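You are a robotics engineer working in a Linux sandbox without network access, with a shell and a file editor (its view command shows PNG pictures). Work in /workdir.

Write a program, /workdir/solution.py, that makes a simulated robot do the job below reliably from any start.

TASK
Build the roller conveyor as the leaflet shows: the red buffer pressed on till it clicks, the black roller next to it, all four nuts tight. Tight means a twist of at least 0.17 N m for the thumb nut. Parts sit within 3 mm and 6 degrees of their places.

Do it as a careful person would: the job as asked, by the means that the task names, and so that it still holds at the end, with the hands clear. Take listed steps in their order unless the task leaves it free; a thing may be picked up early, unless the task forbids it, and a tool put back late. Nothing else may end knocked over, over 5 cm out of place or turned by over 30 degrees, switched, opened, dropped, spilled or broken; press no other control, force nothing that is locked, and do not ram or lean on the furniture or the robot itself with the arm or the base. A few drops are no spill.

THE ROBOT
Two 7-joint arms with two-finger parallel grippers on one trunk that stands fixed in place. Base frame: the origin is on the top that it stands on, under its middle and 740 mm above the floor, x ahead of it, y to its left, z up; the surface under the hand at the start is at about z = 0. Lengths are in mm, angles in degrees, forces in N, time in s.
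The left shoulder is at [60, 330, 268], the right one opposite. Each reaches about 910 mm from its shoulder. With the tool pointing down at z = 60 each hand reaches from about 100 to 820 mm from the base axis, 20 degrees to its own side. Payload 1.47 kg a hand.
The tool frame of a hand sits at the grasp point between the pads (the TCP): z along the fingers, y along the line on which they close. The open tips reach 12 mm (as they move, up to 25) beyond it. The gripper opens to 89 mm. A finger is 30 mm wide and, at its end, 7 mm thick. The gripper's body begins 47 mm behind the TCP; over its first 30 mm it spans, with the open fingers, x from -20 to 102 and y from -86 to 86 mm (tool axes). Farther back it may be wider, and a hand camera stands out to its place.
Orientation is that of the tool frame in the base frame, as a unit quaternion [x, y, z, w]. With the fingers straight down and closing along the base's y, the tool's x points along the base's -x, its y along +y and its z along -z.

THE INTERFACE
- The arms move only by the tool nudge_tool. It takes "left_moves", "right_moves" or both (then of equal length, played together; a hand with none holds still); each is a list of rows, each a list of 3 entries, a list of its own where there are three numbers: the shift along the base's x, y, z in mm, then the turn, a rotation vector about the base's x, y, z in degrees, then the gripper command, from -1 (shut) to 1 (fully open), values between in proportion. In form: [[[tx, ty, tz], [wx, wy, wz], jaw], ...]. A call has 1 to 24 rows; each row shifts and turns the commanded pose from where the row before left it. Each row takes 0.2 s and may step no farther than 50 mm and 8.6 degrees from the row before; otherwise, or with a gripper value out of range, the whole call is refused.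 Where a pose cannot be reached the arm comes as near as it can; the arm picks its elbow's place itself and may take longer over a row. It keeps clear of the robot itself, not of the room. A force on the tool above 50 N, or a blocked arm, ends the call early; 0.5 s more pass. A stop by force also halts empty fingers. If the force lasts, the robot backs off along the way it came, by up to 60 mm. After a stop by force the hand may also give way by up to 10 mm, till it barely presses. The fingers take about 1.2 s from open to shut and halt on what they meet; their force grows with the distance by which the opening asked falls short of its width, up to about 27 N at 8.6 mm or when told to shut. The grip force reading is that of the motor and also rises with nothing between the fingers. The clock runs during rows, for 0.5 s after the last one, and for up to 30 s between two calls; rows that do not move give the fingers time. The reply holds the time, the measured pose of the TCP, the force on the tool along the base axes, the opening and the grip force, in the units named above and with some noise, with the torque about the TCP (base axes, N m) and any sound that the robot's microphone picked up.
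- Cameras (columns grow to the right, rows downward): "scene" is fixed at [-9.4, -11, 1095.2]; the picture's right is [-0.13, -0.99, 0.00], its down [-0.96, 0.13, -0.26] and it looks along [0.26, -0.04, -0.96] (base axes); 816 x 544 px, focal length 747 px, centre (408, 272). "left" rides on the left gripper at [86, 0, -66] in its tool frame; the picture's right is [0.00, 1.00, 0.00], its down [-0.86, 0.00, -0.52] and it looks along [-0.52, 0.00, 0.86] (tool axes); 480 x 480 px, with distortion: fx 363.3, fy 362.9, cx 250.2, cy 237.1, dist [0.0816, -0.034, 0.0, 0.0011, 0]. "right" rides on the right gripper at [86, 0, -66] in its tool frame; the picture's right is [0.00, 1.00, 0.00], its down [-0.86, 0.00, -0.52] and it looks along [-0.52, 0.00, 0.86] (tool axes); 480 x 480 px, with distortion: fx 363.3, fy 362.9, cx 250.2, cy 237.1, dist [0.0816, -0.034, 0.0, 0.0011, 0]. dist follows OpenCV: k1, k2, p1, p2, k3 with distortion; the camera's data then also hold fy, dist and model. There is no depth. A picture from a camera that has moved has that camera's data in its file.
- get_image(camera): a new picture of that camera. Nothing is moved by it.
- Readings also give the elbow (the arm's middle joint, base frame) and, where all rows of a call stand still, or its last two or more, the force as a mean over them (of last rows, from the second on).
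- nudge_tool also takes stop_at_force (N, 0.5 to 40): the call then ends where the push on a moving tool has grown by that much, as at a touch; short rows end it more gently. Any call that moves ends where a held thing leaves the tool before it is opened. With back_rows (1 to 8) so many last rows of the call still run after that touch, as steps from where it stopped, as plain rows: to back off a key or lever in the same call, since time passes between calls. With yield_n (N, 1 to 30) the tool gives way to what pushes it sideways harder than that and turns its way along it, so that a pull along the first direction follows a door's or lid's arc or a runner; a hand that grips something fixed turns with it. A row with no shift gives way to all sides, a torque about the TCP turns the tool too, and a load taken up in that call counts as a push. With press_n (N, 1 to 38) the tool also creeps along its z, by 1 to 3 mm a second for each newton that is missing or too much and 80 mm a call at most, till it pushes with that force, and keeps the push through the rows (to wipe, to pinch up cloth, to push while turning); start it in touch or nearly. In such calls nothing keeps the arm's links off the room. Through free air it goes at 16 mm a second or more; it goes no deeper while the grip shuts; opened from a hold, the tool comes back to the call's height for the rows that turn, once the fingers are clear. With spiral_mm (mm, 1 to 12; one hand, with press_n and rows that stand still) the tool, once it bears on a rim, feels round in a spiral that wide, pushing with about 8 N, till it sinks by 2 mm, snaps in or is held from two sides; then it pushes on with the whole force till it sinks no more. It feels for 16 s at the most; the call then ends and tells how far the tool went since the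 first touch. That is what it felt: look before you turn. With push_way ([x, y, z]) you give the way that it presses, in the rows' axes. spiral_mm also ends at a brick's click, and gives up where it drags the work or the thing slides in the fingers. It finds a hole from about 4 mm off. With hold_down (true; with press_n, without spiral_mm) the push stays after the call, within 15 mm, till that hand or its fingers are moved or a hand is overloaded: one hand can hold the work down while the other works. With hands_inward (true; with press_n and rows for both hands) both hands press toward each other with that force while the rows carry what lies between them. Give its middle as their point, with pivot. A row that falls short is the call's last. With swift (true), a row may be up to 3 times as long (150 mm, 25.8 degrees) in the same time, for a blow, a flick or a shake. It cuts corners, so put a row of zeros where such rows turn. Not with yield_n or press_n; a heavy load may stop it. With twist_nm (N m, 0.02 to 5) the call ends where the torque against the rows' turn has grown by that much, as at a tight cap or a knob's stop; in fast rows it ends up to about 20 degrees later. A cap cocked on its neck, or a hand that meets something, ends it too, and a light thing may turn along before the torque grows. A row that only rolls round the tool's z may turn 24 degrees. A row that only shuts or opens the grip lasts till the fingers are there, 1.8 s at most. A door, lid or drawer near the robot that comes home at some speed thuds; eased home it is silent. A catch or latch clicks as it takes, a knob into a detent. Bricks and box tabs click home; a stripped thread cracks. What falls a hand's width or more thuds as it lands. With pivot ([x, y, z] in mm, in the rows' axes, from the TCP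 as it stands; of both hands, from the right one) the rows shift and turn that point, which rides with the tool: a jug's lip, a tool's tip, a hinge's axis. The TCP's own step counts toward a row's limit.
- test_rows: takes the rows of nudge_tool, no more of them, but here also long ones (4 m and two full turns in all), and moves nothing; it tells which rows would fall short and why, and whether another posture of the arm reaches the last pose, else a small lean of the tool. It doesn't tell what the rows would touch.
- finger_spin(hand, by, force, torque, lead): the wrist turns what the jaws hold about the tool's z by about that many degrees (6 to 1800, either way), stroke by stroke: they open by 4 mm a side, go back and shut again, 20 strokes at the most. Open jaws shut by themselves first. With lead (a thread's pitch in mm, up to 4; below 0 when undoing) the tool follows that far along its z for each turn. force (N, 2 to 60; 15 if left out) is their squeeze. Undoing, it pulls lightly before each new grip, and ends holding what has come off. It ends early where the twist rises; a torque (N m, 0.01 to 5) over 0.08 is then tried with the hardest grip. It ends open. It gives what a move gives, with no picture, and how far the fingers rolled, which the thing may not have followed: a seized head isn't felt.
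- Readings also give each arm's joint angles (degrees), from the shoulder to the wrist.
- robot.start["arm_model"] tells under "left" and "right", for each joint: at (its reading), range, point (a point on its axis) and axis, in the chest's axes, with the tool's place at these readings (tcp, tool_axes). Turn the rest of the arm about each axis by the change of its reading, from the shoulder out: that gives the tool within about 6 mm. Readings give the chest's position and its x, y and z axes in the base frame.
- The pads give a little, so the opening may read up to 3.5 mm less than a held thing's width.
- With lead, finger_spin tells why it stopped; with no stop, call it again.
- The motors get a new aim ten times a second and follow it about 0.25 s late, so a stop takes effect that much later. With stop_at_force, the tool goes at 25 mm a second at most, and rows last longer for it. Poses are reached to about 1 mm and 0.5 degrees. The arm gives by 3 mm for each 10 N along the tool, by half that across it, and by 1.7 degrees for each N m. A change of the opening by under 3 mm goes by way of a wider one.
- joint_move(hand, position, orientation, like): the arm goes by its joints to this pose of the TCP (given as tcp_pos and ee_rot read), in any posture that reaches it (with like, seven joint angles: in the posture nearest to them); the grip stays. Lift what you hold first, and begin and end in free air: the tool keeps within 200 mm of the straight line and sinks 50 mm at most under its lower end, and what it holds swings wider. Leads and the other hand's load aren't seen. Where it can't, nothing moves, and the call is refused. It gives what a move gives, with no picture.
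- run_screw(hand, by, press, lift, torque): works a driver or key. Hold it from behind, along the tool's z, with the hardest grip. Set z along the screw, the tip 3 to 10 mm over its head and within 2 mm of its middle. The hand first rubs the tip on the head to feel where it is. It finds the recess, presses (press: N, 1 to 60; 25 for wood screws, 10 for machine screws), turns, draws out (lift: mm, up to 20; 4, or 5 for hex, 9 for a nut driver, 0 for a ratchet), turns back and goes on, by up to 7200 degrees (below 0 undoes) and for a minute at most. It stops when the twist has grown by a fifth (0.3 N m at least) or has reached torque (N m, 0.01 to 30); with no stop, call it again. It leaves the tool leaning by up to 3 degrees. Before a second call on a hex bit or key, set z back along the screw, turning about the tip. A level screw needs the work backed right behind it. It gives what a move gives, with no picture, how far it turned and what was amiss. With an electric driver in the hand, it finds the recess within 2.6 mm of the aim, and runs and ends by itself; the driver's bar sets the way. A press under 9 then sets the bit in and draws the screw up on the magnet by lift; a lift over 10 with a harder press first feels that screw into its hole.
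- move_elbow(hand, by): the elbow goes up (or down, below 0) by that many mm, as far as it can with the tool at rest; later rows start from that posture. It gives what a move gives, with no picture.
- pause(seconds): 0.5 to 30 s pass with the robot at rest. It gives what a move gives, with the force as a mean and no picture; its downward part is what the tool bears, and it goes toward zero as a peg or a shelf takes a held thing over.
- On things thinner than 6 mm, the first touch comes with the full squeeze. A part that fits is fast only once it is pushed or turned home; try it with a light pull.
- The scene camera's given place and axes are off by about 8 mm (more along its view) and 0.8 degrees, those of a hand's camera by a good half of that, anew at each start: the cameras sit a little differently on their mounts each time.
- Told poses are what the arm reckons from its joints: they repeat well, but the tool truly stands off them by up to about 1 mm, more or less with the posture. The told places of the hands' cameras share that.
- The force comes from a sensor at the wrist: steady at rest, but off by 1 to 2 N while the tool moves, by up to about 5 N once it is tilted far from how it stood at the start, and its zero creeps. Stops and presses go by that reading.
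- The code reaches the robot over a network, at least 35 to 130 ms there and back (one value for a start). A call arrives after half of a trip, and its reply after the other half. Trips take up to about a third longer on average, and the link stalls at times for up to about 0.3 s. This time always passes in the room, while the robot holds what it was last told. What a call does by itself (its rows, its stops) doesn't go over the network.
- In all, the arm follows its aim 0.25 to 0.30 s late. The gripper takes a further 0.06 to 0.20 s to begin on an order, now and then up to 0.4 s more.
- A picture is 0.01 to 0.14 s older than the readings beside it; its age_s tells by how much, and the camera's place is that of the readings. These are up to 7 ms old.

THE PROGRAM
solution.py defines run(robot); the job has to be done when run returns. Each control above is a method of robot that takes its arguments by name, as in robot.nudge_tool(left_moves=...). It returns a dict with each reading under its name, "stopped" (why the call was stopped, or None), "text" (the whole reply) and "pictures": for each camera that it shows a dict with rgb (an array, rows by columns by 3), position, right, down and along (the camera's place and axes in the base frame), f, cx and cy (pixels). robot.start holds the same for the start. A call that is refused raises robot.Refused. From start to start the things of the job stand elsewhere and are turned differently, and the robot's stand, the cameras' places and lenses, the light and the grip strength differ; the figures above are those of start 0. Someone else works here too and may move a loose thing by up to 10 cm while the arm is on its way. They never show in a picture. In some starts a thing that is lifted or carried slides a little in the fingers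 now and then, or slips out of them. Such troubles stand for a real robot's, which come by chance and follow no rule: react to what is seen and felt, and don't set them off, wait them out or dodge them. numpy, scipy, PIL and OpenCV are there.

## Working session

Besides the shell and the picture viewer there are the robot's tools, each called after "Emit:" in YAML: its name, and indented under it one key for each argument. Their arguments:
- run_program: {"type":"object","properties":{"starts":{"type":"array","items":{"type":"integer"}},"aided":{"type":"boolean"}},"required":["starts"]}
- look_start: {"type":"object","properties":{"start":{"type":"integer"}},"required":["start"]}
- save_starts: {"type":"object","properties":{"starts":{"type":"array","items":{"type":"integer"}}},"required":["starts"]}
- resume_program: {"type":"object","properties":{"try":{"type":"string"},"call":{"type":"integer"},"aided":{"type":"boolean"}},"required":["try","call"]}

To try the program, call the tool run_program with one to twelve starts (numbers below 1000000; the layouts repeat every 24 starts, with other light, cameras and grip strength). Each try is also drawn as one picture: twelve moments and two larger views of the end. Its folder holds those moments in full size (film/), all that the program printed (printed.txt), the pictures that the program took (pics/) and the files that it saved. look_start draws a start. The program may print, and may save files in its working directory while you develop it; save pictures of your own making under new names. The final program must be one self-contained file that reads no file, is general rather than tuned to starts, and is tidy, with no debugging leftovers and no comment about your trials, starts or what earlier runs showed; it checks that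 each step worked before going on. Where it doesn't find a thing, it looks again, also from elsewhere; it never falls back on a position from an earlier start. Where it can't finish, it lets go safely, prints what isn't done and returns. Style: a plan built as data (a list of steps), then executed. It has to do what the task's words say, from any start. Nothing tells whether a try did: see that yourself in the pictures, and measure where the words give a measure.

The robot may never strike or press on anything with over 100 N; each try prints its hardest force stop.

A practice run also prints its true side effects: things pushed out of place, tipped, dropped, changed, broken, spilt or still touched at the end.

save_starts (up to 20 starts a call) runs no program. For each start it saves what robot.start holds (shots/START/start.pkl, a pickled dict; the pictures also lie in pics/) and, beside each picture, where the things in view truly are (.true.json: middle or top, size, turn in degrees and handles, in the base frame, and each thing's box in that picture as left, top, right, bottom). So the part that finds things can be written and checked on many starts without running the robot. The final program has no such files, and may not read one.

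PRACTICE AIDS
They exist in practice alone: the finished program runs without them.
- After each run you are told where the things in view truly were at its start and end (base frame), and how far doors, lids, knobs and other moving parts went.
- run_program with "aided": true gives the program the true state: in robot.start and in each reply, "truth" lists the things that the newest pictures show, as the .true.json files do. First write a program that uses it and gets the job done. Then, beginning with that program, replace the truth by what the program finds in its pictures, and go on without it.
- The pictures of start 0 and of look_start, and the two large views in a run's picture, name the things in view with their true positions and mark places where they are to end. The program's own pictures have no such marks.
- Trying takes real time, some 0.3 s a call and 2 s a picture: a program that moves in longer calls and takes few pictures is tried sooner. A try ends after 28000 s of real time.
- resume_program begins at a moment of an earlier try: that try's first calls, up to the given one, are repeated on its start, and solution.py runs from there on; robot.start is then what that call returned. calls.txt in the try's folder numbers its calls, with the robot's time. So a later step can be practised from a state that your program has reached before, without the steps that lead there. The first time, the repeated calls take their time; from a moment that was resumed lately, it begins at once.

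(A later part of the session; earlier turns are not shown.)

```bash
cd /workdir; cat src/a_geometry.py src/b_vision.py src/c_shapes.py
```

```text
"""Builds the roller conveyor that the leaflet shows, with two arms and their hand cameras.

Lengths are in mm, angles in degrees and forces in N. Poses are 4 x 4 matrices.
"""
import math
import re
from dataclasses import dataclass
from itertools import dropwhile, islice, product
from typing import Callable, NamedTuple

import cv2
import numpy as np
from scipy import ndimage
from scipy.spatial import KDTree
from scipy.spatial.transform import Rotation


# ---------------------------------------------------------------------------------------------
# Poses
# ---------------------------------------------------------------------------------------------

def frame(position=(0, 0, 0), turn=(0, 0, 0)):
    """The pose with this position and this rotation vector."""
    pose = np.eye(4)
    pose[:3, :3] = cv2.Rodrigues(np.radians(np.asarray(turn, float)))[0]
    pose[:3, 3] = position
    return pose


def level(x, y, z, yaw=0.0):
    return frame((x, y, z), (0, 0, yaw))


def shifted(pose, shift):
    return frame(shift) @ pose


def nudged(pose, shift, turn):
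    """A pose shifted, and turned about its own origin, both in base axes."""
    return frame(pose[:3, 3] + shift, turn) @ shifted(pose, -pose[:3, 3])


def raised(pose, height):
    return shifted(pose, (0, 0, height))


def backed(tool, way):
    return tool @ frame((0, 0, -way))


def at_height(pose, height):
    return raised(pose, height - pose[2, 3])


def inverse(pose):
    return np.linalg.inv(pose)


def apply(pose, points):
    return np.asarray(points, float) @ pose[:3, :3].T + pose[:3, 3]


def turn_between(start, end):
    """The rotation vector, in base axes, that turns one pose into the other."""
    return Rotation.from_matrix(end[:3, :3] @ start[:3, :3].T).as_rotvec(degrees=True)


def yaw_of(pose):
    """The heading of a pose's x axis, read from its y axis so that a lean doesn't matter."""
    return math.degrees(math.atan2(-pose[0, 1], pose[1, 1]))


def wrapped(angle, period=360.0):
    return (angle + period / 2) % period - period / 2


def distance(a, b):
    """The distance between two poses as seen from above."""
    return float(np.linalg.norm(a[:2, 3] - b[:2, 3]))


def unit(vectors):
    vectors = np.asarray(vectors, float)
    return vectors / np.maximum(np.linalg.norm(vectors, axis=-1, keepdims=True), 1e-9)


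def tool_pose(position, yaw, lean=0.0):
    """The tool pointing down. At yaw 0 its camera looks ahead; a lean lifts the camera's side."""
    return frame(position, (0, 0, yaw)) @ frame(turn=(0, 180 + lean, 0))


# ---------------------------------------------------------------------------------------------
# The gripper
# ---------------------------------------------------------------------------------------------

FULL_OPENING = 89.0
TIP_REACH = 24.5
CAMERA_TILT = 31.15
CAMERA_ON_TOOL = frame((86.4, 0, -66), (0, 0, 90)) @ frame(turn=(-CAMERA_TILT, 0, 0))
# A finger with its links, as slabs: half width, thickness, and from where to where behind the tip.
FINGER = ((15, 7, 0, 6.5), (15, 14.5, 6.5, 40), (17, 21, 40, 47), (19, 27, 47, 52), (19, 34, 52, 57),
          (19, 41, 57, 60), (19, 47, 60, 63), (19, 53, 63, 100))
PALM_AND_WRIST = (((-24, -46, -200), (30, 46, -46)), ((-42, -50, -300), (42, 50, -77)),
                  ((0, -20, -100), (102, 20, -47)))


def overhead(x, y, height, yaw):
    """The tool's pose at which its camera looks straight down from a point."""
    tool = tool_pose((0, 0, 0), yaw, CAMERA_TILT)
    return shifted(tool, (x, y, height) - (tool @ CAMERA_ON_TOOL)[:3, 3])


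def tip_reach(opening):
    """How far the finger tips, which swing on links, reach beyond the TCP."""
    return TIP_REACH - 55 + math.sqrt(55 ** 2 - (opening / 2 - 9) ** 2)


def finger_boxes(opening):
    """Boxes (lowest corner, highest corner) in the tool frame that enclose both fingers."""
    inner, tip = opening / 2, tip_reach(opening)
    boxes = []
    for half_width, thickness, start, end in FINGER:
        boxes.append(((-half_width, inner, tip - end), (half_width, inner + thickness, tip - start)))
        boxes.append(((-half_width, -inner - thickness, tip - end), (half_width, -inner, tip - start)))
    return np.array(boxes, float)


def hand_boxes(opening):
    return np.vstack([finger_boxes(opening), PALM_AND_WRIST])


def lowest(tool, opening):
    """The height of the hand's lowest point."""
    heights = hand_boxes(opening) * tool[2, :3]
    return float(tool[2, 3] + heights.min(1).sum(1).min())


def clearance(tool, opening, obstacles):
    """The least distance from the hand, as it goes forward to a pose, to obstacle points."""
    points = apply(inverse(tool), obstacles[np.linalg.norm(obstacles[:, :2] - tool[:2, 3], axis=1) < 300])
    points = points[(np.abs(points[:, :2]) < (125, opening / 2 + 75)).all(1)]
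    least = 20.0
    for low, high in hand_boxes(opening):
        outside = np.maximum(np.maximum(low - points, points - high), 0)
        outside[:, 2] *= points[:, 2] > high[2]
        least = np.linalg.norm(outside, axis=1).min(initial=least)
    return float(least)


# ---------------------------------------------------------------------------------------------
# Pictures
# ---------------------------------------------------------------------------------------------

def sample(image, pixels):
    pixels = np.asarray(pixels, np.float32)
    rows = pixels.reshape(len(pixels), -1, 2)
    values = cv2.remap(image, rows[..., 0], rows[..., 1], cv2.INTER_CUBIC, borderMode=cv2.BORDER_REPLICATE)
    return values.reshape(pixels.shape[:-1] + image.shape[2:])


def balanced(rgb):
    """The picture scaled so that its grey areas, mostly the table top, read 1 in each channel."""
    rgb = np.asarray(rgb, np.float32)
    pixels = cv2.blur(rgb, (5, 5))[::4, ::4].reshape(-1, 3)
    grey = pixels[(np.ptp(pixels, axis=1) < 0.25 * pixels.max(1)) & (pixels.max(1) > 45)]
    return rgb / np.median(grey if len(grey) > 200 else pixels + 1, axis=0)


def hsv(rgb):
    return cv2.cvtColor(np.maximum(rgb, 0).reshape(-1, 1, 3), cv2.COLOR_RGB2HSV).reshape(rgb.shape)


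class View:
    """A hand camera's picture, with the tool's pose and the camera's place on the tool."""

    def __init__(self, picture, tcp, opening, mount):
        self.rgb = balanced(picture["rgb"])
        self.opening = opening
        self.focal = np.array([picture["f"], picture.get("fy", picture["f"])])
        self.centre = np.array([picture["cx"], picture["cy"]])
        self.distortion = np.array(picture.get("dist", np.zeros(5)), float)
        axes = Rotation.from_matrix(np.array([picture[k] for k in ("right", "down", "along")]).T)
        self.tool = frame(tcp)
        self.tool[:3, :3] = axes.as_matrix() @ CAMERA_ON_TOOL[:3, :3].T
        self.remount(mount)

    def remount(self, mount):
        self.camera = self.tool @ mount
        self.eye = self.camera[:3, 3]

    def project(self, points):
        local = (np.asarray(points, float) - self.eye) @ self.camera[:3, :3]
        depth = np.maximum(local[..., 2], 1e-3)
        x, y = local[..., 0] / depth, local[..., 1] / depth
        k1, k2, p1, p2, k3 = self.distortion
        r2 = np.minimum(x * x + y * y, 1.5)
        x, y = np.clip(x, -9, 9), np.clip(y, -9, 9)
        radial = 1 + r2 * (k1 + r2 * (k2 + r2 * k3))
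        return np.stack([x * radial + 2 * p1 * x * y + p2 * (r2 + 2 * x * x),
                         y * radial + p1 * (r2 + 2 * y * y) + 2 * p2 * x * y], -1) * self.focal + self.centre

    def shows(self, points):
        """Which points lie inside the picture and not behind a finger."""
        pixels = self.project(points)
        visible = ((pixels > 3) & (pixels < np.array(self.rgb.shape[1::-1]) - 4)).all(-1)
        to_tool = inverse(self.tool)
        eye = apply(to_tool, self.eye)
        rays = apply(to_tool, points) - eye + 1e-9
        for low, high in finger_boxes(self.opening):
            a, b = (low - eye) / rays, (high - eye) / rays
            enter, leave = np.minimum(a, b).max(-1), np.maximum(a, b).min(-1)
            visible &= (enter > leave) | (enter > 1) | (leave < 0)
        return visible


WORK_AREA = ((40.0, -640.0), (600.0, 640.0))


class TopView:
    """What a view shows of a level plane over the work area: rows go along x, columns along y."""

    def __init__(self, view, height, step):
        (x0, y0), (x1, y1) = WORK_AREA
        reach = 1.7 * (view.eye[2] - height)
        self.step = step
        self.corner = np.maximum([x0, y0], view.eye[:2] - reach)
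        end = np.maximum(np.minimum([x1, y1], view.eye[:2] + reach), self.corner + 20 * step)
        x, y = np.meshgrid(*(np.arange(a, b, step) for a, b in zip(self.corner, end)), indexing="ij")
        points = np.stack([x, y, np.full_like(x, height)], -1)
        pixels_a_step = step * view.focal[0] / (view.eye[2] - height)
        self.rgb = sample(cv2.GaussianBlur(view.rgb, (0, 0), max(0.4 * pixels_a_step, 0.6)), view.project(points))
        self.shown = cv2.resize(view.shows(points[::3, ::3]).astype(np.float32), x.shape[::-1])

    def edge_directions(self):
        """For each cell, the cosine and sine of twice the direction of its edge, faded where that is faint."""
        dx, dy = (cv2.Sobel(self.rgb, -1, i, 1 - i, scale=1 / 8) for i in (0, 1))
        xx, yy, xy = ((a * b).mean(2) for a, b in ((dx, dx), (dy, dy), (dx, dy)))
        weight = cv2.erode(self.shown, np.ones((3, 3))) / (xx + yy + 0.03 ** 2)
        return (xx - yy) * weight, 2 * xy * weight

    def stamp(self, points, values):
        """A kernel that holds values at points, which are given relative to its middle."""
        half = math.ceil(np.abs(points[:, :2]).max() / self.step)
        kernel = np.zeros((2 * half + 1, 2 * half + 1), np.float32)
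        np.add.at(kernel, tuple(np.round(points[:, :2] / self.step).astype(int).T + half), values)
        return kernel

    def gather(self, image, points, values=1.0):
        """For each cell, the weighted mean of an image at points round it."""
        return cv2.filter2D(image, -1, self.stamp(points, values / len(points)), borderType=cv2.BORDER_CONSTANT)

    def peaks(self, response, least, apart):
        """The cells where a response has a local peak, the highest first."""
        highest = ndimage.maximum_filter(response, int(2 * apart / self.step) | 1)
        cells = np.argwhere((response >= highest) & (response > least))
        return sorted(map(tuple, cells), key=lambda cell: -response[cell])


# ---------------------------------------------------------------------------------------------
# Fitting an outline to a picture
# ---------------------------------------------------------------------------------------------

# How the colour inside an edge differs from the one outside it, as weights of red, green and blue.
LIGHTER, DARKER = (0.33, 0.33, 0.33), (-0.33, -0.33, -0.33)
BLUER, REDDER, YELLOWER, BROWNER = (-0.7, 0, 0.7), (0.5, -0.8, 0), (0.35, 0.35, -0.7), (0.6, 0, -0.6)
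DIFFERENT = (0, 0, 0)
LEAST_CONTRAST = 0.025


class Edges(NamedTuple):
    """Points on the outline of a thing, in its own frame."""
    points: np.ndarray
    along: np.ndarray
    outward: np.ndarray
    contrast: np.ndarray


def joined(pieces):
    return Edges(*(np.vstack(column) for column in zip(*pieces)))


def moved(pose, edges):
    turn = pose[:3, :3].T
    return Edges(apply(pose, edges.points), edges.along @ turn, edges.outward @ turn, edges.contrast)


def line(start, end, outward, contrast, spacing=2.0, margin=1.5):
    start, end = np.asarray(start, float), np.asarray(end, float)
    length = np.linalg.norm(end - start)
    steps = np.linspace(margin, length - margin, max(2, round((length - 2 * margin) / spacing) + 1))
    along = unit(end - start)
    return Edges(start + steps[:, None] * along,
                 *(np.tile(np.asarray(v, float), (len(steps), 1)) for v in (along, outward, contrast)))


def arc(centre, radius, contrast, middle=0.0, span=360.0, spacing=1.2):
    """Part of a circle round the z axis, which spans so many degrees about a heading."""
    count = max(4, round(math.radians(span) * radius / spacing))
    angles = np.radians(middle + span * ((np.arange(count) + 0.5) / count - 0.5))
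    outward = np.stack([np.cos(angles), np.sin(angles), 0 * angles], 1)
    return Edges(np.asarray(centre) + radius * outward, np.cross((0, 0, 1), outward), outward,
                 np.tile(np.asarray(contrast, float), (count, 1)))


class Matches(NamedTuple):
    """Outline points, each with the nearest fitting edge in a view."""
    view: View
    points: np.ndarray
    pixels: np.ndarray
    normals: np.ndarray
    lengthwise: np.ndarray
    found: np.ndarray


def misses_of(matches, pose):
    """By how many pixels the outline points of a thing at a pose miss their edges."""
    return np.concatenate([
        np.where(m.found, ((m.view.project(apply(pose, m.points)) - m.pixels) * m.normals).sum(1), 99.0)
        for m in matches])


def match_edges(view, pose, outline, reach):
    """Searches across the outline, so many pixels either way, for the strongest edge."""
    own = outline(apply(inverse(pose), view.eye))
    own = Edges(*(column[view.shows(apply(pose, own.points))] for column in own))
    if len(own.points) < 12:
        return None
    edges = moved(pose, own)
    pixels = view.project(edges.points)
    along = unit(view.project(edges.points + 0.1 * edges.along) - pixels)
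    normals = along[:, ::-1] * (1, -1)
    outward = view.project(edges.points + 0.1 * edges.outward) - pixels
    normals *= np.where((normals * outward).sum(1) < 0, -1, 1)[:, None]

    steps = np.arange(-reach - 2, reach + 2.1, 0.5)
    across = pixels[:, None] + normals[:, None] * steps[:, None]
    profile = sum(sample(view.rgb, across + side * along[:, None]) for side in (-1.2, 0, 1.2)) / 3
    slope = -2 * ndimage.gaussian_filter1d(profile, 1.6, axis=1, order=1, mode="nearest")
    strength = np.where(edges.contrast.any(1)[:, None], (slope * edges.contrast[:, None]).sum(2),
                        np.linalg.norm(slope, axis=2) * 0.5)
    peak = (strength[:, 3:-3] >= strength[:, 2:-4]) & (strength[:, 3:-3] >= strength[:, 4:-2])
    preferred = strength[:, 3:-3] * peak / (1 + (steps[3:-3] / reach) ** 2)
    best = preferred.argmax(1) + 3
    before, at, after = (strength[np.arange(len(best)), best + k] for k in (-1, 0, 1))
    found = (preferred.max(1) > 0) & (at > LEAST_CONTRAST)
    offset = steps[best] + 0.25 * (before - after) / np.minimum(before - 2 * at + after, -1e-9)
    pixels = pixels + normals * np.where(found, offset, 0)[:, None]
    return Matches(view, own.points, pixels, normals, np.abs(own.along[:, 0]) > 0.7, found)


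def solve(misses, values, spread, noise):
    """Robust least squares. Each value is drawn to zero as befits its spread; a spread of 0 fixes it."""
    values, spread = np.array(values, float), np.asarray(spread, float)
    free = np.flatnonzero(spread)
    for _ in range(3):
        now = misses(values)
        slopes = np.stack([(misses(values + 1e-3 * np.eye(len(values))[i]) - now) / 1e-3 for i in free], 1)
        weights = 1 / (noise ** 2 + now ** 2) / (1 + (now / (3 * noise)) ** 2)
        pull = spread[free] ** -2.0
        values[free] -= np.linalg.solve(slopes.T @ (slopes * weights[:, None]) + np.diag(pull),
                                        slopes.T @ (weights * now) + pull * values[free])
    return values


def fit(views, guess, outline, spread, reaches, axes):
    """Shifts and turns a guess, along and about some axes, till its outline lies on the views' edges.

    Gives the pose and the share of points on an edge: of the lengthwise or of the others, whichever is less.
    """
    def posed(change):
        return nudged(guess, axes[:3, :3] @ change[:3], axes[:3, :3] @ change[3:])

    change = np.zeros(6)
    for reach in reaches:
        matches = list(filter(None, (match_edges(view, posed(change), outline, reach) for view in views)))
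        if not matches:
            return guess, 0.0
        change = solve(lambda c: misses_of(matches, posed(c)), change, spread, max(reach / 4, 0.4))
    close = np.abs(misses_of(matches, posed(change))) < 1.2
    lengthwise = np.concatenate([found.lengthwise for found in matches])
    return posed(change), min(close[group].sum() / (group.sum() + 2) for group in (lengthwise, ~lengthwise))


# ---------------------------------------------------------------------------------------------
# Shapes. An outline is a function of where the eye is in the thing's own frame.
# ---------------------------------------------------------------------------------------------

class Surface(NamedTuple):
    points: np.ndarray
    normals: np.ndarray


def together(*surfaces):
    return Surface(*(np.vstack(column) for column in zip(*surfaces)))


def box_surface(low, high):
    grids = [np.linspace(a, b, math.ceil((b - a) / 4) + 1) for a, b in zip(low, high)]
    faces = []
    for axis, end in np.ndindex(3, 2):
        face = [grid[[-end]] if i == axis else grid for i, grid in enumerate(grids)]
        points = np.stack(np.meshgrid(*face), -1).reshape(-1, 3)
        faces.append(Surface(points, np.tile(np.eye(3)[axis] * (2 * end - 1), (len(points), 1))))
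    return together(*faces)


def polygon(corners, height, contrast, spacing=2.0):
    """The sides of a level polygon whose corners run anticlockwise."""
    corners = [np.array([*corner, height], float) for corner in corners]
    return [line(a, b, np.cross(unit(b - a), (0, 0, 1)), contrast, spacing)
            for a, b in zip(corners, corners[1:] + corners[:1])]


def rectangle(x0, x1, y0, y1, height, contrast, spacing=2.0):
    return polygon(((x0, y0), (x1, y0), (x1, y1), (x0, y1)), height, contrast, spacing)


def silhouette(low, high, contrast, eye, spacing=3.0):
    """The edges of a box that lie between a face towards the eye and one turned away."""
    axes, bounds, sides = np.eye(3), np.array([low, high], float), []
    for axis, i, j in np.ndindex(3, 2, 2):
        a, b = (axis + 1) % 3, (axis + 2) % 3
        corner = bounds[i, a] * axes[a] + bounds[j, b] * axes[b]
        normals = (2 * i - 1) * axes[a], (2 * j - 1) * axes[b]
        if (normals[0] @ (eye - corner) > 0) != (normals[1] @ (eye - corner) > 0):
            sides.append(line(*(corner + np.outer(bounds[:, axis], axes[axis])), sum(normals), contrast, spacing))
    return sides


class Turned:
    """A turned part, given by its rings (height, radius) along its axis, and the holes in its ends."""

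    def __init__(self, rings, contrast, holes=(0, 0), axis=np.eye(4)):
        self.rings, self.contrast, self.holes, self.axis = np.array(rings, float), contrast, holes, axis
        self.profile = np.vstack([(rings[0][0], 0), rings, (rings[-1][0], 0)])
        self.slopes = unit(np.diff(self.profile, axis=0) * (1, -1))

    def normals(self, face, outward):
        return outward * self.slopes[face, 0] + (0, 0, self.slopes[face, 1])

    def outline(self, eye):
        eye = apply(inverse(self.axis), eye)
        pieces = [self.rim(index, eye) for index in range(len(self.rings))]
        pieces += [side for face in range(1, len(self.rings)) for side in self.flanks(face, eye)]
        for hole, (height, _), sign in zip(self.holes, self.rings[[0, -1]], (-1, 1)):
            if hole and sign * (eye[2] - height) > 0.3 * np.linalg.norm(eye):
                pieces.append(arc((0, 0, height), hole, DARKER))
        edges = joined(pieces)
        rays = edges.points[:, None] + unit(eye - edges.points)[:, None] * np.geomspace(0.5, 60, 14)[:, None]
        radius = np.interp(rays[..., 2], *self.rings.T, left=0, right=0)
        hidden = (np.linalg.norm(rays[..., :2], axis=2) < radius - 0.15).any(1)
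        return moved(self.axis, Edges(*(column[~hidden] for column in edges)))

    def rim(self, index, eye):
        """What shows of a ring: it is a silhouette where one face next to it is in view, a crease where both are."""
        circle = arc((0, 0, self.rings[index, 0]), self.rings[index, 1], self.contrast)
        normals = [self.normals(face, circle.outward) for face in (index, index + 1)]
        below, above = ((normal * (eye - circle.points)).sum(1) > 0 for normal in normals)
        convex = np.linalg.det(self.slopes[index:index + 2]) > 0
        contrast = np.where((below & above)[:, None], DIFFERENT, circle.contrast)
        edges = Edges(circle.points, circle.along, unit(sum(normals)), contrast)
        return Edges(*(column[(below | above) & convex] for column in edges))

    def flanks(self, face, eye):
        (z0, r0), (z1, r1) = self.profile[face:face + 2]
        sideways, upward = self.slopes[face]
        reach = sideways * math.hypot(eye[0], eye[1])
        offset = sideways * r0 - upward * (eye[2] - z0)
        if z1 - z0 < 4 or abs(offset) >= 0.95 * reach:
            return []
        angles = math.atan2(eye[1], eye[0]) + np.array([-1, 1]) * math.acos(offset / reach)
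        outwards = np.stack([np.cos(angles), np.sin(angles), 0 * angles], 1)
        return [line(r0 * out + (0, 0, z0), r1 * out + (0, 0, z1), out, self.contrast) for out in outwards]

    def surface(self):
        bands = []
        for face, (start, end) in enumerate(zip(self.profile, self.profile[1:])):
            for height, radius in np.linspace(start, end, math.ceil(math.dist(start, end) / 4) + 1):
                circle = arc((0, 0, height), max(radius, 0.1), DIFFERENT, spacing=4)
                bands.append(Surface(circle.points, self.normals(face, circle.outward)))
        points, normals = together(*bands)
        return Surface(apply(self.axis, points), normals @ self.axis[:3, :3].T)


def hue_within(least, most, saturation):
    def coloured(hsv):
        return (wrapped(hsv[..., 0] - least - 180) + 180 < most - least) & (hsv[..., 1] > saturation)
    return coloured


def grey_within(least, most):
    def coloured(hsv):
        return (hsv[..., 1] * hsv[..., 2] < 0.12 + 0.25 * hsv[..., 2]) & (least < hsv[..., 2]) & (hsv[..., 2] < most)
    return coloured


# ---------------------------------------------------------------------------------------------
# The kit
# ---------------------------------------------------------------------------------------------

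PLATE_TOP = 8.0
STUDS = ((-118.0, 46.0), (118.0, 46.0), (-118.0, -46.0), (118.0, -46.0))
STUD_TOP = 86.0
POST, POST_SHOULDER, POST_TOP = (122.0, 0.0), 50.0, 62.0
NOTCHES = (-90.0, -54.0, -18.0, 18.0, 54.0, 90.0)
NOTCH_PROFILE = ((5.2, 11), (3.4, 9), (3.4, 2.2), (-3.4, 2.2), (-3.4, 9), (-5.2, 11))
BAR_HOLES = (118.0, -118.0)
BOARD_TOP, BOARD_HALF, PEG_PITCH = 9.0, 73.7, 52.0
PEGS = tuple((PEG_PITCH * i, PEG_PITCH * j) for i in (-1, 0, 1) for j in (-1, 0, 1))
CRADLE_FLOOR, CRADLE_AXLES, CRADLE_TOP, CRADLE_HALF, CRADLE_SIDES = 5.0, 18.0, 22.0, 124.0, (-46.0, 46.0)
CRADLE_SLOTS = (-105.0, -63.0, -21.0, 21.0, 63.0, 105.0)
LEAFLET_HALF, LEAFLET_SLOPE = 210.8, 0.47
ALONG_X = frame(turn=(0, 90, 0))


def plate_outline(eye):
    arrow = ((-40, -4.8), (16, -4.8), (16, -13.8), (40, 0), (16, 13.8), (16, 4.8), (-40, 4.8))
    sides = silhouette((-139.8, -61.8, 1.2), (139.8, 61.8, PLATE_TOP - 1.3), BLUER, eye, 5)
    return joined(polygon(arrow, PLATE_TOP + 0.1, (0.6, 0.3, 0)) + sides)


def notched(half_length, notches, half_notch):
    ends = [-half_length] + [notch + side for notch in notches for side in (-half_notch, half_notch)] + [half_length]
    return list(zip(ends[::2], ends[1::2]))


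def bar_holes(half_height, eye):
    shown = abs(eye[2]) > 0.3 * np.linalg.norm(eye)
    return [arc((x, 0, half_height * np.sign(eye[2])), 3.5, DARKER, spacing=0.8) for x in BAR_HOLES if shown]


def rail_outline(eye):
    """The face that is most in view: a side with the notches in it, the plain underside, or the top."""
    if abs(eye[1]) > abs(eye[2]):
        notches = [(x + dx, z) for x in NOTCHES[::-1] for dx, z in NOTCH_PROFILE]
        profile = polygon([(-130, -11), (130, -11), (130, 11), *notches, (-130, 11)], 0, LIGHTER, 3)
        return moved(frame((0, 8 * np.sign(eye[1]), 0), (90, 0, 0)), joined(profile))
    lands = notched(130.0, NOTCHES if eye[2] > 0 else (), NOTCH_PROFILE[0][0])
    sides = [side for x0, x1 in lands for side in rectangle(x0, x1, -8, 8, 11 * np.sign(eye[2]), LIGHTER, 3)]
    return joined(bar_holes(11, eye) + sides)


def guide_outline(eye):
    return joined(bar_holes(7, eye) + silhouette((-130, -8, -7), (130, 8, 7), YELLOWER, eye))


def cradle_outline(eye):
    lands = [side for x0, x1 in notched(CRADLE_HALF, CRADLE_SLOTS, 6) for y in CRADLE_SIDES
             for side in rectangle(x0, x1, y - 6, y + 6, CRADLE_TOP, DIFFERENT, 4)]
    floor = silhouette((-CRADLE_HALF, -36, 0), (CRADLE_HALF, 36, CRADLE_FLOOR), BROWNER, eye, 1.2)
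    return joined(lands + [side for side in floor if side.along[0, 1]])


def board_outline(eye):
    return joined(silhouette((-BOARD_HALF, -BOARD_HALF, 0), (BOARD_HALF, BOARD_HALF, BOARD_TOP), BROWNER, eye))


def leaflet_outline(eye):
    foot = line((-LEAFLET_HALF, 0, 1), (LEAFLET_HALF, 0, 1), (0, -1, 0), LIGHTER, 8)
    return joined([foot] + [line((x, 0, 0), (x, 50 * LEAFLET_SLOPE, 50), (np.sign(x), 0, 0), LIGHTER)
                            for x in (-LEAFLET_HALF, LEAFLET_HALF)])


def leaflet_surface():
    x, z = (grid.ravel() for grid in np.meshgrid(np.linspace(-LEAFLET_HALF, LEAFLET_HALF, 83), np.arange(0, 150, 3)))
    return Surface(np.stack([x, z * LEAFLET_SLOPE, z], 1), np.tile(unit((0, -1, LEAFLET_SLOPE)), (len(x), 1)))


def pin(x, y, bottom, top, radius):
    return Turned(((bottom, radius), (top, radius)), DIFFERENT, axis=frame((x, y, 0))).surface()


class Rest(NamedTuple):
    """A way for a thing to lie about, and the span of the turns from there on that make it look different."""
    pose: np.ndarray
    span: float


def rests(axis, *heights_and_spans):
    """Rests that follow from the upright one by quarter turns about an axis."""
    return tuple(Rest(frame((0, 0, height), 90 * quarter * np.array(axis)), span)
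                 for quarter, (height, span) in enumerate(heights_and_spans))


def upright(height, span):
    return (Rest(frame((0, 0, height)), span),)


@dataclass(frozen=True, eq=False)
class Kind:
    """What a kind of thing looks like, and how it lies about."""
    name: str
    outline: Callable
    surface: Surface
    coloured: Callable
    rests: tuple
    slack: float = 0.0  # how far along its length a fit has to be tried anew

    @classmethod
    def turned(cls, name, shape, *more):
        return cls(name, shape.outline, shape.surface(), *more)


ROLLED, TIPPED = (1, 0, 0), (0, 1, 0)
WOOD = hue_within(15, 36, 0.3)
ROLLER_SHAPE = Turned(((-53, 2.8), (-36.4, 2.8), (-36.4, 8), (-34.4, 9.9), (34.4, 9.9), (36.4, 8), (36.4, 2.8),
                       (53, 2.8)), DIFFERENT, axis=ALONG_X)

PLATE = Kind("base plate", plate_outline,
             together(box_surface((-140, -62, 0), (140, 62, PLATE_TOP)), pin(*POST, PLATE_TOP, POST_TOP, 7),
                      *(pin(*stud, PLATE_TOP, STUD_TOP, 3) for stud in STUDS)),
             hue_within(200, 240, 0.3), upright(0, 360))
BOARD = Kind("peg board", board_outline,
             box_surface((-BOARD_HALF, -BOARD_HALF, 0), (BOARD_HALF, BOARD_HALF, BOARD_TOP)), WOOD, upright(0, 90))
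CRADLE = Kind("roller cradle", cradle_outline,
              together(box_surface((-CRADLE_HALF, -52, 0), (CRADLE_HALF, 52, CRADLE_FLOOR)),
                       *(box_surface((-CRADLE_HALF, y - 6, 0), (CRADLE_HALF, y + 6, CRADLE_TOP))
                         for y in CRADLE_SIDES)), WOOD, upright(0, 180))
LEAFLET = Kind("leaflet", leaflet_outline, leaflet_surface(), grey_within(1.1, 9),
               (Rest(level(0, 0, 0, -110), 40),), 30)
SLEEVE = Kind.turned("leg sleeve", Turned(((-14.5, 8.8), (15, 8.8)), DARKER, (3.5, 3.5)), grey_within(0, 1.0),
                     rests(TIPPED, (15, 0), (9, 180)))
NUT = Kind.turned("thumb nut", Turned(((-8, 8.1), (-3.4, 8.1), (-3.4, 11.5), (7.8, 11.5)), YELLOWER, (4, 4)),
                  hue_within(35, 60, 0.55), rests(TIPPED, (8, 0), (11.7, 360), (8, 0)))
BUFFER = Kind.turned("red buffer", Turned(((-16, 10.9), (12.5, 10.9), (15.7, 8)), REDDER, (4.4, 0)),
                     hue_within(-15, 14, 0.5), rests(TIPPED, (16, 0), (11, 360), (16, 0)))
RAIL = Kind("side rail", rail_outline, box_surface((-130, -8, -11), (130, 8, 11)), grey_within(0.6, 9),
            rests(ROLLED, (11, 180), (8, 360), (11, 180)))
GUIDE = Kind("guide bar", guide_outline, box_surface((-130, -8, -7), (130, 8, 7)), hue_within(36, 60, 0.55),
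             rests(ROLLED, (7, 180), (8, 180)))
ROLLER = Kind.turned("steel roller", ROLLER_SHAPE, grey_within(0.7, 9), upright(9.7, 180), 2.5)
BRAKE = Kind.turned("black roller", ROLLER_SHAPE, grey_within(0, 0.7), upright(9.7, 180), 2.5)
BARS = (RAIL, GUIDE)
# The feet of the two arms, and the camera's mast between them.
ROBOT_FEET = together(*(pin(x, y, 0, 60, 60) for x, y in ((60, 330), (60, -330), (0, 0)))).points

# How many of each loose thing there are, the large ones first.
KIT = {BOARD: 1, CRADLE: 1, RAIL: 2, GUIDE: 2, ROLLER: 5, BRAKE: 1, BUFFER: 1, NUT: 4, SLEEVE: 4}
# The places in the two holders, each with the parts that it may hold and their poses there.
POCKETS = {BOARD: [{kind: frame((*peg, BOARD_TOP)) @ kind.rests[0].pose for kind in (SLEEVE, NUT, BUFFER)}
                   for peg in PEGS],
           CRADLE: [{kind: level(x, 0, CRADLE_AXLES, 90) for kind in (ROLLER, BRAKE)} for x in CRADLE_SLOTS]}
# Level floors that a stray part may lie on: half their length, half their width, and their height.
FLOORS = {PLATE: (140, 62, PLATE_TOP), BOARD: (BOARD_HALF, BOARD_HALF, BOARD_TOP),
          CRADLE: (CRADLE_HALF, 40, CRADLE_FLOOR)}
DECK = 55.0  # about how high a part lies that has fallen on the rails or rollers
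```

```bash
cd /workdir; cat src/d_finding.py src/e_arm.py
```

```text
# ---------------------------------------------------------------------------------------------
# Finding things
# ---------------------------------------------------------------------------------------------

# How far a fit may shift and turn a thing that lies on a known level, and one that doesn't.
ON_A_LEVEL, ANYHOW = (8, 8, 0, 0, 0, 5), (8, 8, 8, 10, 10, 5)


class Sighting(NamedTuple):
    """A pose, with the shares of the outline that fits, of the surface that has its colour and that is in view."""
    pose: np.ndarray
    quality: float
    colour: float
    shown: float

    @property
    def likeness(self):
        return self.quality * self.colour

    @property
    def score(self):
        return self.likeness * self.shown


def judged(views, kind, pose, quality=1.0):
    points, normals = apply(pose, kind.surface.points), kind.surface.normals @ pose[:3, :3].T
    facing = np.array([(normals * unit(view.eye - points)).sum(1) for view in views])
    shown = np.array([view.shows(points) for view in views]) & (facing > 0.2)
    if not shown.any():
        return Sighting(pose, 0.0, 0.0, 0.0)
    coloured = np.array([kind.coloured(hsv(sample(view.rgb, view.project(points)))) for view in views])
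    return Sighting(pose, quality, np.average(coloured, weights=facing * shown), shown.sum() / (facing > 0.2).sum())


def refit(views, kind, guesses, spread=ON_A_LEVEL, reaches=(10, 5, 3, 2), axes=np.eye(4)):
    """The best sighting of a thing that lies near one of some guesses."""
    sightings = (judged(views, kind, *fit(views, guess, kind.outline, spread, reaches, axes)) for guess in guesses)
    return max(sightings, key=lambda sighting: sighting.likeness)


def lengthwise(pose, reach):
    """Guesses along a thing's length, where a fit is easily caught by the wrong edge."""
    count = min(math.ceil(reach / 2.5), 3)
    return [pose @ frame((shift, 0, 0)) for shift in np.linspace(-reach, reach, 2 * count + 1)]


def likely_spots(view, kind, rest, floor):
    """Where on a level floor a view has edges that run as the thing's do, with its colour between them."""
    edges = moved(rest.pose, kind.outline(apply(inverse(rest.pose), (0.0, 0.0, 5000.0))))
    height = np.median(edges.points[:, 2])
    body = apply(rest.pose, kind.surface.points[kind.surface.normals @ rest.pose[2, :3] > 0.4])
    body = body[np.abs(body[:, 2] - height) < 25]
    size = np.linalg.norm(edges.points[:, :2], axis=1).max()
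    top = TopView(view, floor + height, np.clip(size / 25, 1.2, 3.5))
    directions = [cv2.GaussianBlur(image, (0, 0), 0.7) for image in top.edge_directions()]
    colour = kind.coloured(hsv(top.rgb)) * top.shown
    best, best_yaw = np.zeros_like(colour), np.zeros_like(colour)
    for yaw in np.linspace(0, rest.span, math.ceil(math.radians(rest.span) * size / top.step / 2) + 1):
        turn = level(0, 0, 0, yaw)
        points, along = apply(turn, edges.points), unit(apply(turn, edges.along)[:, :2])
        agreement = (top.gather(directions[0], points, along[:, 1] ** 2 - along[:, 0] ** 2)
                     + top.gather(directions[1], points, -2 * along[:, 0] * along[:, 1]))
        response = agreement * top.gather(colour, apply(turn, body))
        best_yaw[response > best] = yaw
        best = np.maximum(best, response)
    return [level(*(top.corner + top.step * np.array(cell)), floor, best_yaw[cell])
            for cell in top.peaks(best, 0.05, 9)]


@dataclass(eq=False)
class Thing:
    kind: Kind
    pose: np.ndarray
    stray: bool = False

    @property
    def points(self):
        return apply(self.pose, self.kind.surface.points)

    @property
    def quarters(self):
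        """By how many quarter turns it lies over: the number of its rest."""
        return int(np.argmax([rest.pose[2, :3] @ self.pose[2, :3] for rest in self.kind.rests]))

    def alike(self):
        """The poses in which it looks the same."""
        rest = self.kind.rests[self.quarters]
        return [self.pose @ inverse(rest.pose) @ level(0, 0, 0, turn) @ rest.pose
                for turn in np.arange(0, 360, rest.span or 15)]

    def hidden(self, view, others):
        """Whether it would lie in other things, or behind them as seen in a view."""
        points = self.points
        points = points[points[:, 2] > points[:, 2].min() + 5][::len(points) // 120 + 1]
        rays = points[:, None] + unit(view.eye - points)[:, None] * np.arange(0, 200, 4)[:, None]
        return np.isfinite(others.query(rays, distance_upper_bound=3.5)[0]).any(1).mean() > 0.4


class Bench:
    """What is known of the table: the fixed things, among them the parts already built in, and the loose ones."""

    def __init__(self):
        self.fixed, self.loose = [], []
        self.lost = []  # parts that have fallen, or weren't where they seemed to be

    def all_of(self, kind):
        return [thing for thing in self.fixed + self.loose if thing.kind is kind]

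    def lying_about(self, kind):
        return [thing for thing in self.loose if thing.kind is kind]

    def missing(self, kind):
        return KIT.get(kind, 1) - len(self.all_of(kind))

    def obstacles(self, *without):
        return np.vstack([ROBOT_FEET] + [thing.points for thing in self.fixed + self.loose if thing not in without])

    def floor_under(self, pose):
        """The plate or the holder that lies under a pose, if any."""
        for kind, (half_length, half_width, _) in FLOORS.items():
            for thing in self.all_of(kind):
                x, y, _ = apply(inverse(thing.pose), pose[:3, 3])
                if abs(x) < half_length and abs(y) < half_width:
                    return thing
        return None

    def contents(self, holder):
        return [thing for thing in self.loose if thing is not holder and self.floor_under(thing.pose) is holder]

    def spots(self, view, kind, rest, height):
        """The likely spots for a thing, the best first: at the height of the deck, or else on any floor."""
        others = KDTree(self.obstacles())
        for spot in likely_spots(view, kind, rest, height):
            floor = self.floor_under(spot)
            if height and not (floor and floor.kind is PLATE):
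                continue
            if floor and not height:
                ray = view.eye - spot[:3, 3]
                spot = shifted(spot, ray / ray[2] * FLOORS[floor.kind][2])
            if not Thing(kind, spot @ rest.pose).hidden(view, others):
                yield spot

    def sightings(self, views, kind, rests, heights):
        """What each view by itself shows of a kind of thing, the best first."""
        found = [(refit([view], kind, lengthwise(spot @ rest.pose, kind.slack)), view)
                 for view in views for rest in rests for height in heights
                 for spot in islice(self.spots(view, kind, rest, height), 6)]
        return sorted(found, key=lambda pair: -pair[0].score)

    def seek(self, views, kind):
        """Notes as many upright things of a kind as are missing, and what lies in their pockets."""
        for sighting, view in self.sightings(views, kind, kind.rests[:1], (0,)) if self.missing(kind) else ():
            thing = Thing(kind, sighting.pose)
            if self.missing(kind) and sighting.score > 0.15 and not thing.hidden(view, KDTree(self.obstacles())):
                (self.loose if kind in KIT else self.fixed).append(thing)
        for holder in self.all_of(kind):
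            for pocket in POCKETS.get(kind, ()):
                self.look_into(views, {part: holder.pose @ pose for part, pose in pocket.items()})

    def look_into(self, views, pocket):
        """Notes which part lies in a pocket, by its colour."""
        seen = [(judged([view], kind, pose), kind) for view in views for kind, pose in pocket.items()]
        sighting, kind = max(seen, key=lambda pair: pair[0].score)
        settled = any(math.dist(thing.pose[:3, 3], sighting.pose[:3, 3]) < 9
                      for thing in self.loose + self.lost if thing.kind in pocket)
        if sighting.score > 0.45 and self.missing(kind) and not settled:
            self.loose.append(Thing(kind, sighting.pose))

    def traces(self, views, kind):
        """Places to look at more closely for as long as parts of a kind are missing, the likeliest first."""
        wanted, tried = self.missing(kind), []
        for sighting, view in self.sightings(views, kind, kind.rests, (0, DECK)) if wanted else ():
            if not self.missing(kind) or len(tried) > wanted + 1 or sighting.score < 0.12:
                return
            if (all(distance(sighting.pose, pose) > 25 for pose in tried)
                    and not Thing(kind, sighting.pose).hidden(view, KDTree(self.obstacles()))):
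                tried.append(sighting.pose)
                yield sighting.pose

    def identify(self, views, kind, trace):
        """Notes a stray part if close views show it near a trace, however it lies."""
        options = []
        for view, rest, height in product(views, kind.rests, (0, DECK)):
            near = (spot for spot in self.spots(view, kind, rest, height) if distance(spot, trace) < 50)
            for spot, turn in product(islice(near, 2), range(0, int(rest.span) or 1, 180)):
                guesses = lengthwise(spot @ level(0, 0, 0, turn) @ rest.pose, kind.slack)
                for spread in (ANYHOW,) if height else (ON_A_LEVEL, ANYHOW):
                    sighting = refit(views, kind, guesses, spread)
                    options.append((sighting.likeness * 0.85 ** ((spread is ANYHOW) + (rest is not kind.rests[0])),
                                    Thing(kind, sighting.pose, stray=True)))
        others = KDTree(self.obstacles())
        for likeness, thing in sorted(options, key=lambda option: -option[0]):
            if likeness > 0.2 and not all(thing.hidden(view, others) for view in views):
                self.loose.append(thing)
                return


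# ---------------------------------------------------------------------------------------------
# An arm
# ---------------------------------------------------------------------------------------------

TRAVEL_HEIGHT, LOOK_DISTANCE = 150.0, 50.0
LEAST_RADIUS, MOST_RADIUS = 178.0, 680.0  # the ring round its foot in which an arm reaches down to the table
WRIST_LENGTH, WRIST_OFFSET = 247.0, 76.0  # how far the wrist's joint lies behind the TCP, and beside the tool's axis
HEADING_SPAN = 135.0  # how far the wrist turns either way from its middle heading
PARKED_JOINTS = (45.0, -80.0, -45.0, 133.0, -50.0, 113.0, -25.0)


class Trouble(Exception):
    """A step did not go as it should."""


def cleared(tool):
    """A tool pose brought to the height for travelling: back along its axis, or straight up if that is flat."""
    rise = max(TRAVEL_HEIGHT - tool[2, 3], 0)
    return backed(tool, rise / -tool[2, 2]) if tool[2, 2] < -0.7 else raised(tool, rise)


class Arm:
    """One arm with its gripper and camera. It keeps track of the pose that it was last told."""

    def __init__(self, robot, side, sounds):
        self.robot, self.side, self.sounds = robot, side, sounds
        self.outward = 1 if side == "left" else -1
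        self.foot = level(60, 330 * self.outward, 0)
        self.middle_heading = 150.0 * self.outward
        self.parking = tool_pose((250, 560 * self.outward, 280), self.middle_heading)
        self.mount, self.plate = CAMERA_ON_TOOL, None
        self.read(robot.start)
        self.aim, self.gap = self.pose, FULL_OPENING

    def listen(self, reply):
        self.sounds += re.findall(r"snap|click|pop", str(reply.get("heard", "")))

    def read(self, reply):
        self.pose = frame(reply[f"{self.side}_tcp_pos"])
        self.pose[:3, :3] = Rotation.from_quat(reply[f"{self.side}_ee_rot"]).as_matrix()
        self.opening = reply[f"{self.side}_opening"]
        self.joints = np.array(reply[f"{self.side}_joint angles"])
        self.stopped = "out of reach" if "out of reach" in reply["text"] else reply.get("stopped")
        self.listen(reply)

    def heading(self, pose):
        """A tool pose's yaw, counted so that the wrist can turn straight from one to another."""
        return self.middle_heading + wrapped(yaw_of(pose) - self.middle_heading)

    def row(self, shift=(0, 0, 0), turn=(0, 0, 0)):
        return [[float(v) for v in shift], [float(v) for v in turn], 2 * self.gap / FULL_OPENING - 1]

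    def rows_between(self, start, end, step, turn_step):
        yaws = self.heading(start), self.heading(end)
        tilts = [frame(turn=(0, 0, -yaw)) @ shifted(pose, -pose[:3, 3]) for yaw, pose in zip(yaws, (start, end))]
        shift, turn, tilt = end[:3, 3] - start[:3, 3], yaws[1] - yaws[0], turn_between(*tilts)
        count = math.ceil(max(np.linalg.norm(shift) / step, (abs(turn) + np.linalg.norm(tilt)) / turn_step, 1))
        poses = [level(*(start[:3, 3] + part * shift), yaws[0] + part * turn) @ frame(turn=part * tilt) @ tilts[0]
                 for part in np.linspace(0, 1, count + 1)]
        return [self.row(shift / count, turn_between(a, b)) for a, b in zip(poses, poses[1:])]

    def rows(self, poses, step, turn_step=8.4):
        return [row for a, b in zip([self.aim, *poses], poses) for row in self.rows_between(a, b, step, turn_step)]

    def play(self, rows, **options):
        """Plays rows and tells whether they ran to their end."""
        for first in range(0, len(rows), 24):
            self.read(self.robot.nudge_tool(**{f"{self.side}_moves": rows[first:first + 24]}, **options))
            if self.stopped:
                self.aim = self.pose
                return False
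        return True

    def attempt(self, *poses, step=45.0, rest=0, **options):
        """Moves through poses, rests for so many rows, and tells whether nothing stopped it."""
        rows = self.rows(poses, step) + [self.row()] * rest
        self.aim = poses[-1]
        if not self.play(rows, **options):
            return False
        drift = self.pose[:3, 3] - self.aim[:3, 3]
        self.aim = nudged(self.aim, 0.3 * drift, 0.3 * turn_between(self.aim, self.pose))
        return True

    def move(self, *poses, **options):
        if not self.attempt(*poses, **options):
            raise Trouble(f"the {self.side} arm was stopped ({self.stopped})")

    def way_to(self, goal):
        """The poses that lead up, over everything on the table, and down to a goal."""
        up, over = (cleared(tool) for tool in (self.aim, goal))
        return [pose for pose, end in ((up, self.aim), (over, goal)) if pose[2, 3] > end[2, 3] + 1] + [goal]

    def travel(self, goal, step=45.0):
        self.move(*self.way_to(goal), step=step, rest=3)

    def may_reach(self, pose):
        """Whether a pose is worth testing: in the arm's ring, not far on the other side, the wrist off the table."""
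        wrist = backed(pose, WRIST_LENGTH)
        outwards = unit((pose - self.foot)[:2, 3]) @ pose[:2, 2]
        return (LEAST_RADIUS <= distance(wrist, self.foot) <= MOST_RADIUS and distance(pose, self.foot) > 110
                and pose[1, 3] * self.outward > -200 and wrist[2, 3] - WRIST_OFFSET * max(outwards, 0) > 90
                and abs(self.heading(pose) - self.middle_heading) <= HEADING_SPAN)

    def reaches(self, goal, *onward):
        rows = self.rows(self.way_to(goal) + list(onward), 1000, 60)
        return "fall short" not in self.robot.test_rows(**{f"{self.side}_moves": rows})["text"]

    def grip(self, gap):
        self.gap = gap
        self.play([self.row()])

    def holds(self, width):
        return abs(self.opening - width) < 3.5

    def release(self, gap):
        self.grip(gap)
        self.move(backed(self.aim, LOOK_DISTANCE), step=20, rest=2)

    def settle(self, goal, shift=0.35, turn=0.15):
        """Comes closer to a pose than one move does. The joints stick, so each try takes a run-up."""
        for _ in range(5):
            self.move(nudged(goal, (0, 0, 4), (0, 0, 1.5)), goal, rest=2)
            if distance(goal, self.pose) < shift and abs(turn_between(self.pose, goal)[2]) < turn:
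                return

    def look(self):
        reply = self.robot.get_image(camera=self.side)
        self.listen(reply)
        return View(reply["pictures"][self.side], self.pose[:3, 3], self.opening, self.mount)

    def look_from(self, pose):
        self.travel(pose)
        return self.look()

    def park(self):
        """Goes aside. Joints that have wound up, or that keep it from getting there, are set back high in the air."""
        if distance(self.aim, self.parking) < 20:
            return
        arrived = self.attempt(*self.way_to(self.parking), rest=3)
        if arrived and np.abs(self.joints - PARKED_JOINTS)[:3].max() < 80:
            return
        self.attempt(at_height(self.aim, self.parking[2, 3]), rest=2)
        if self.pose[2, 3] < self.parking[2, 3] - 30:
            raise Trouble(f"the {self.side} arm doesn't get up ({self.stopped})")
        self.read(self.robot.joint_move(hand=self.side, position=self.parking[:3, 3].tolist(), like=list(PARKED_JOINTS),
                                        orientation=Rotation.from_matrix(self.parking[:3, :3]).as_quat().tolist()))
        self.aim = self.pose

    def screw_down(self, turn, pitch, torque):
        """Turns a nut stroke by stroke, brings the open hand round again, and tells whether the torque was reached."""
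        yaw, wrist = yaw_of(self.pose), self.joints[-1]
        self.read(self.robot.finger_spin(hand=self.side, by=turn, lead=pitch, torque=torque))
        tight = "torque asked for" in str(self.stopped)
        back = (wrist - self.joints[-1]) * self.outward
        back += wrapped(yaw - yaw_of(self.pose) - back)
        count = int(abs(back) / 23) + 1
        self.play([self.row(turn=(0, 0, back / count))] * count + [self.row()] * 2)
        self.aim = self.pose
        return tight


def calibrated(views, plate):
    """The camera's place on the tool and the plate's pose that explain several views of the plate."""
    def applied(values):
        for view in views:
            view.remount(CAMERA_ON_TOOL @ frame(values[:3], values[3:6]))
        return plate @ level(*values[6:8], 0, values[8])

    def misses(values):
        return misses_of(matches, applied(values))

    values = np.zeros(9)
    for reach in (20, 12, 8, 4, 3, 2):
        pose = applied(values)
        matches = [match_edges(view, pose, PLATE.outline, reach) for view in views]
        if None in matches:
            raise Trouble("the base plate is out of sight")
        values = solve(misses, values, (5, 5, 5, 0.6, 0.6, 0.6, 20, 20, 10), max(reach / 4, 0.4))
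    if np.mean(np.abs(misses(values)) < 1.5) < 0.8:
        raise Trouble("the views of the base plate don't agree")
    return CAMERA_ON_TOOL @ frame(values[:3], values[3:6]), applied(values)
```

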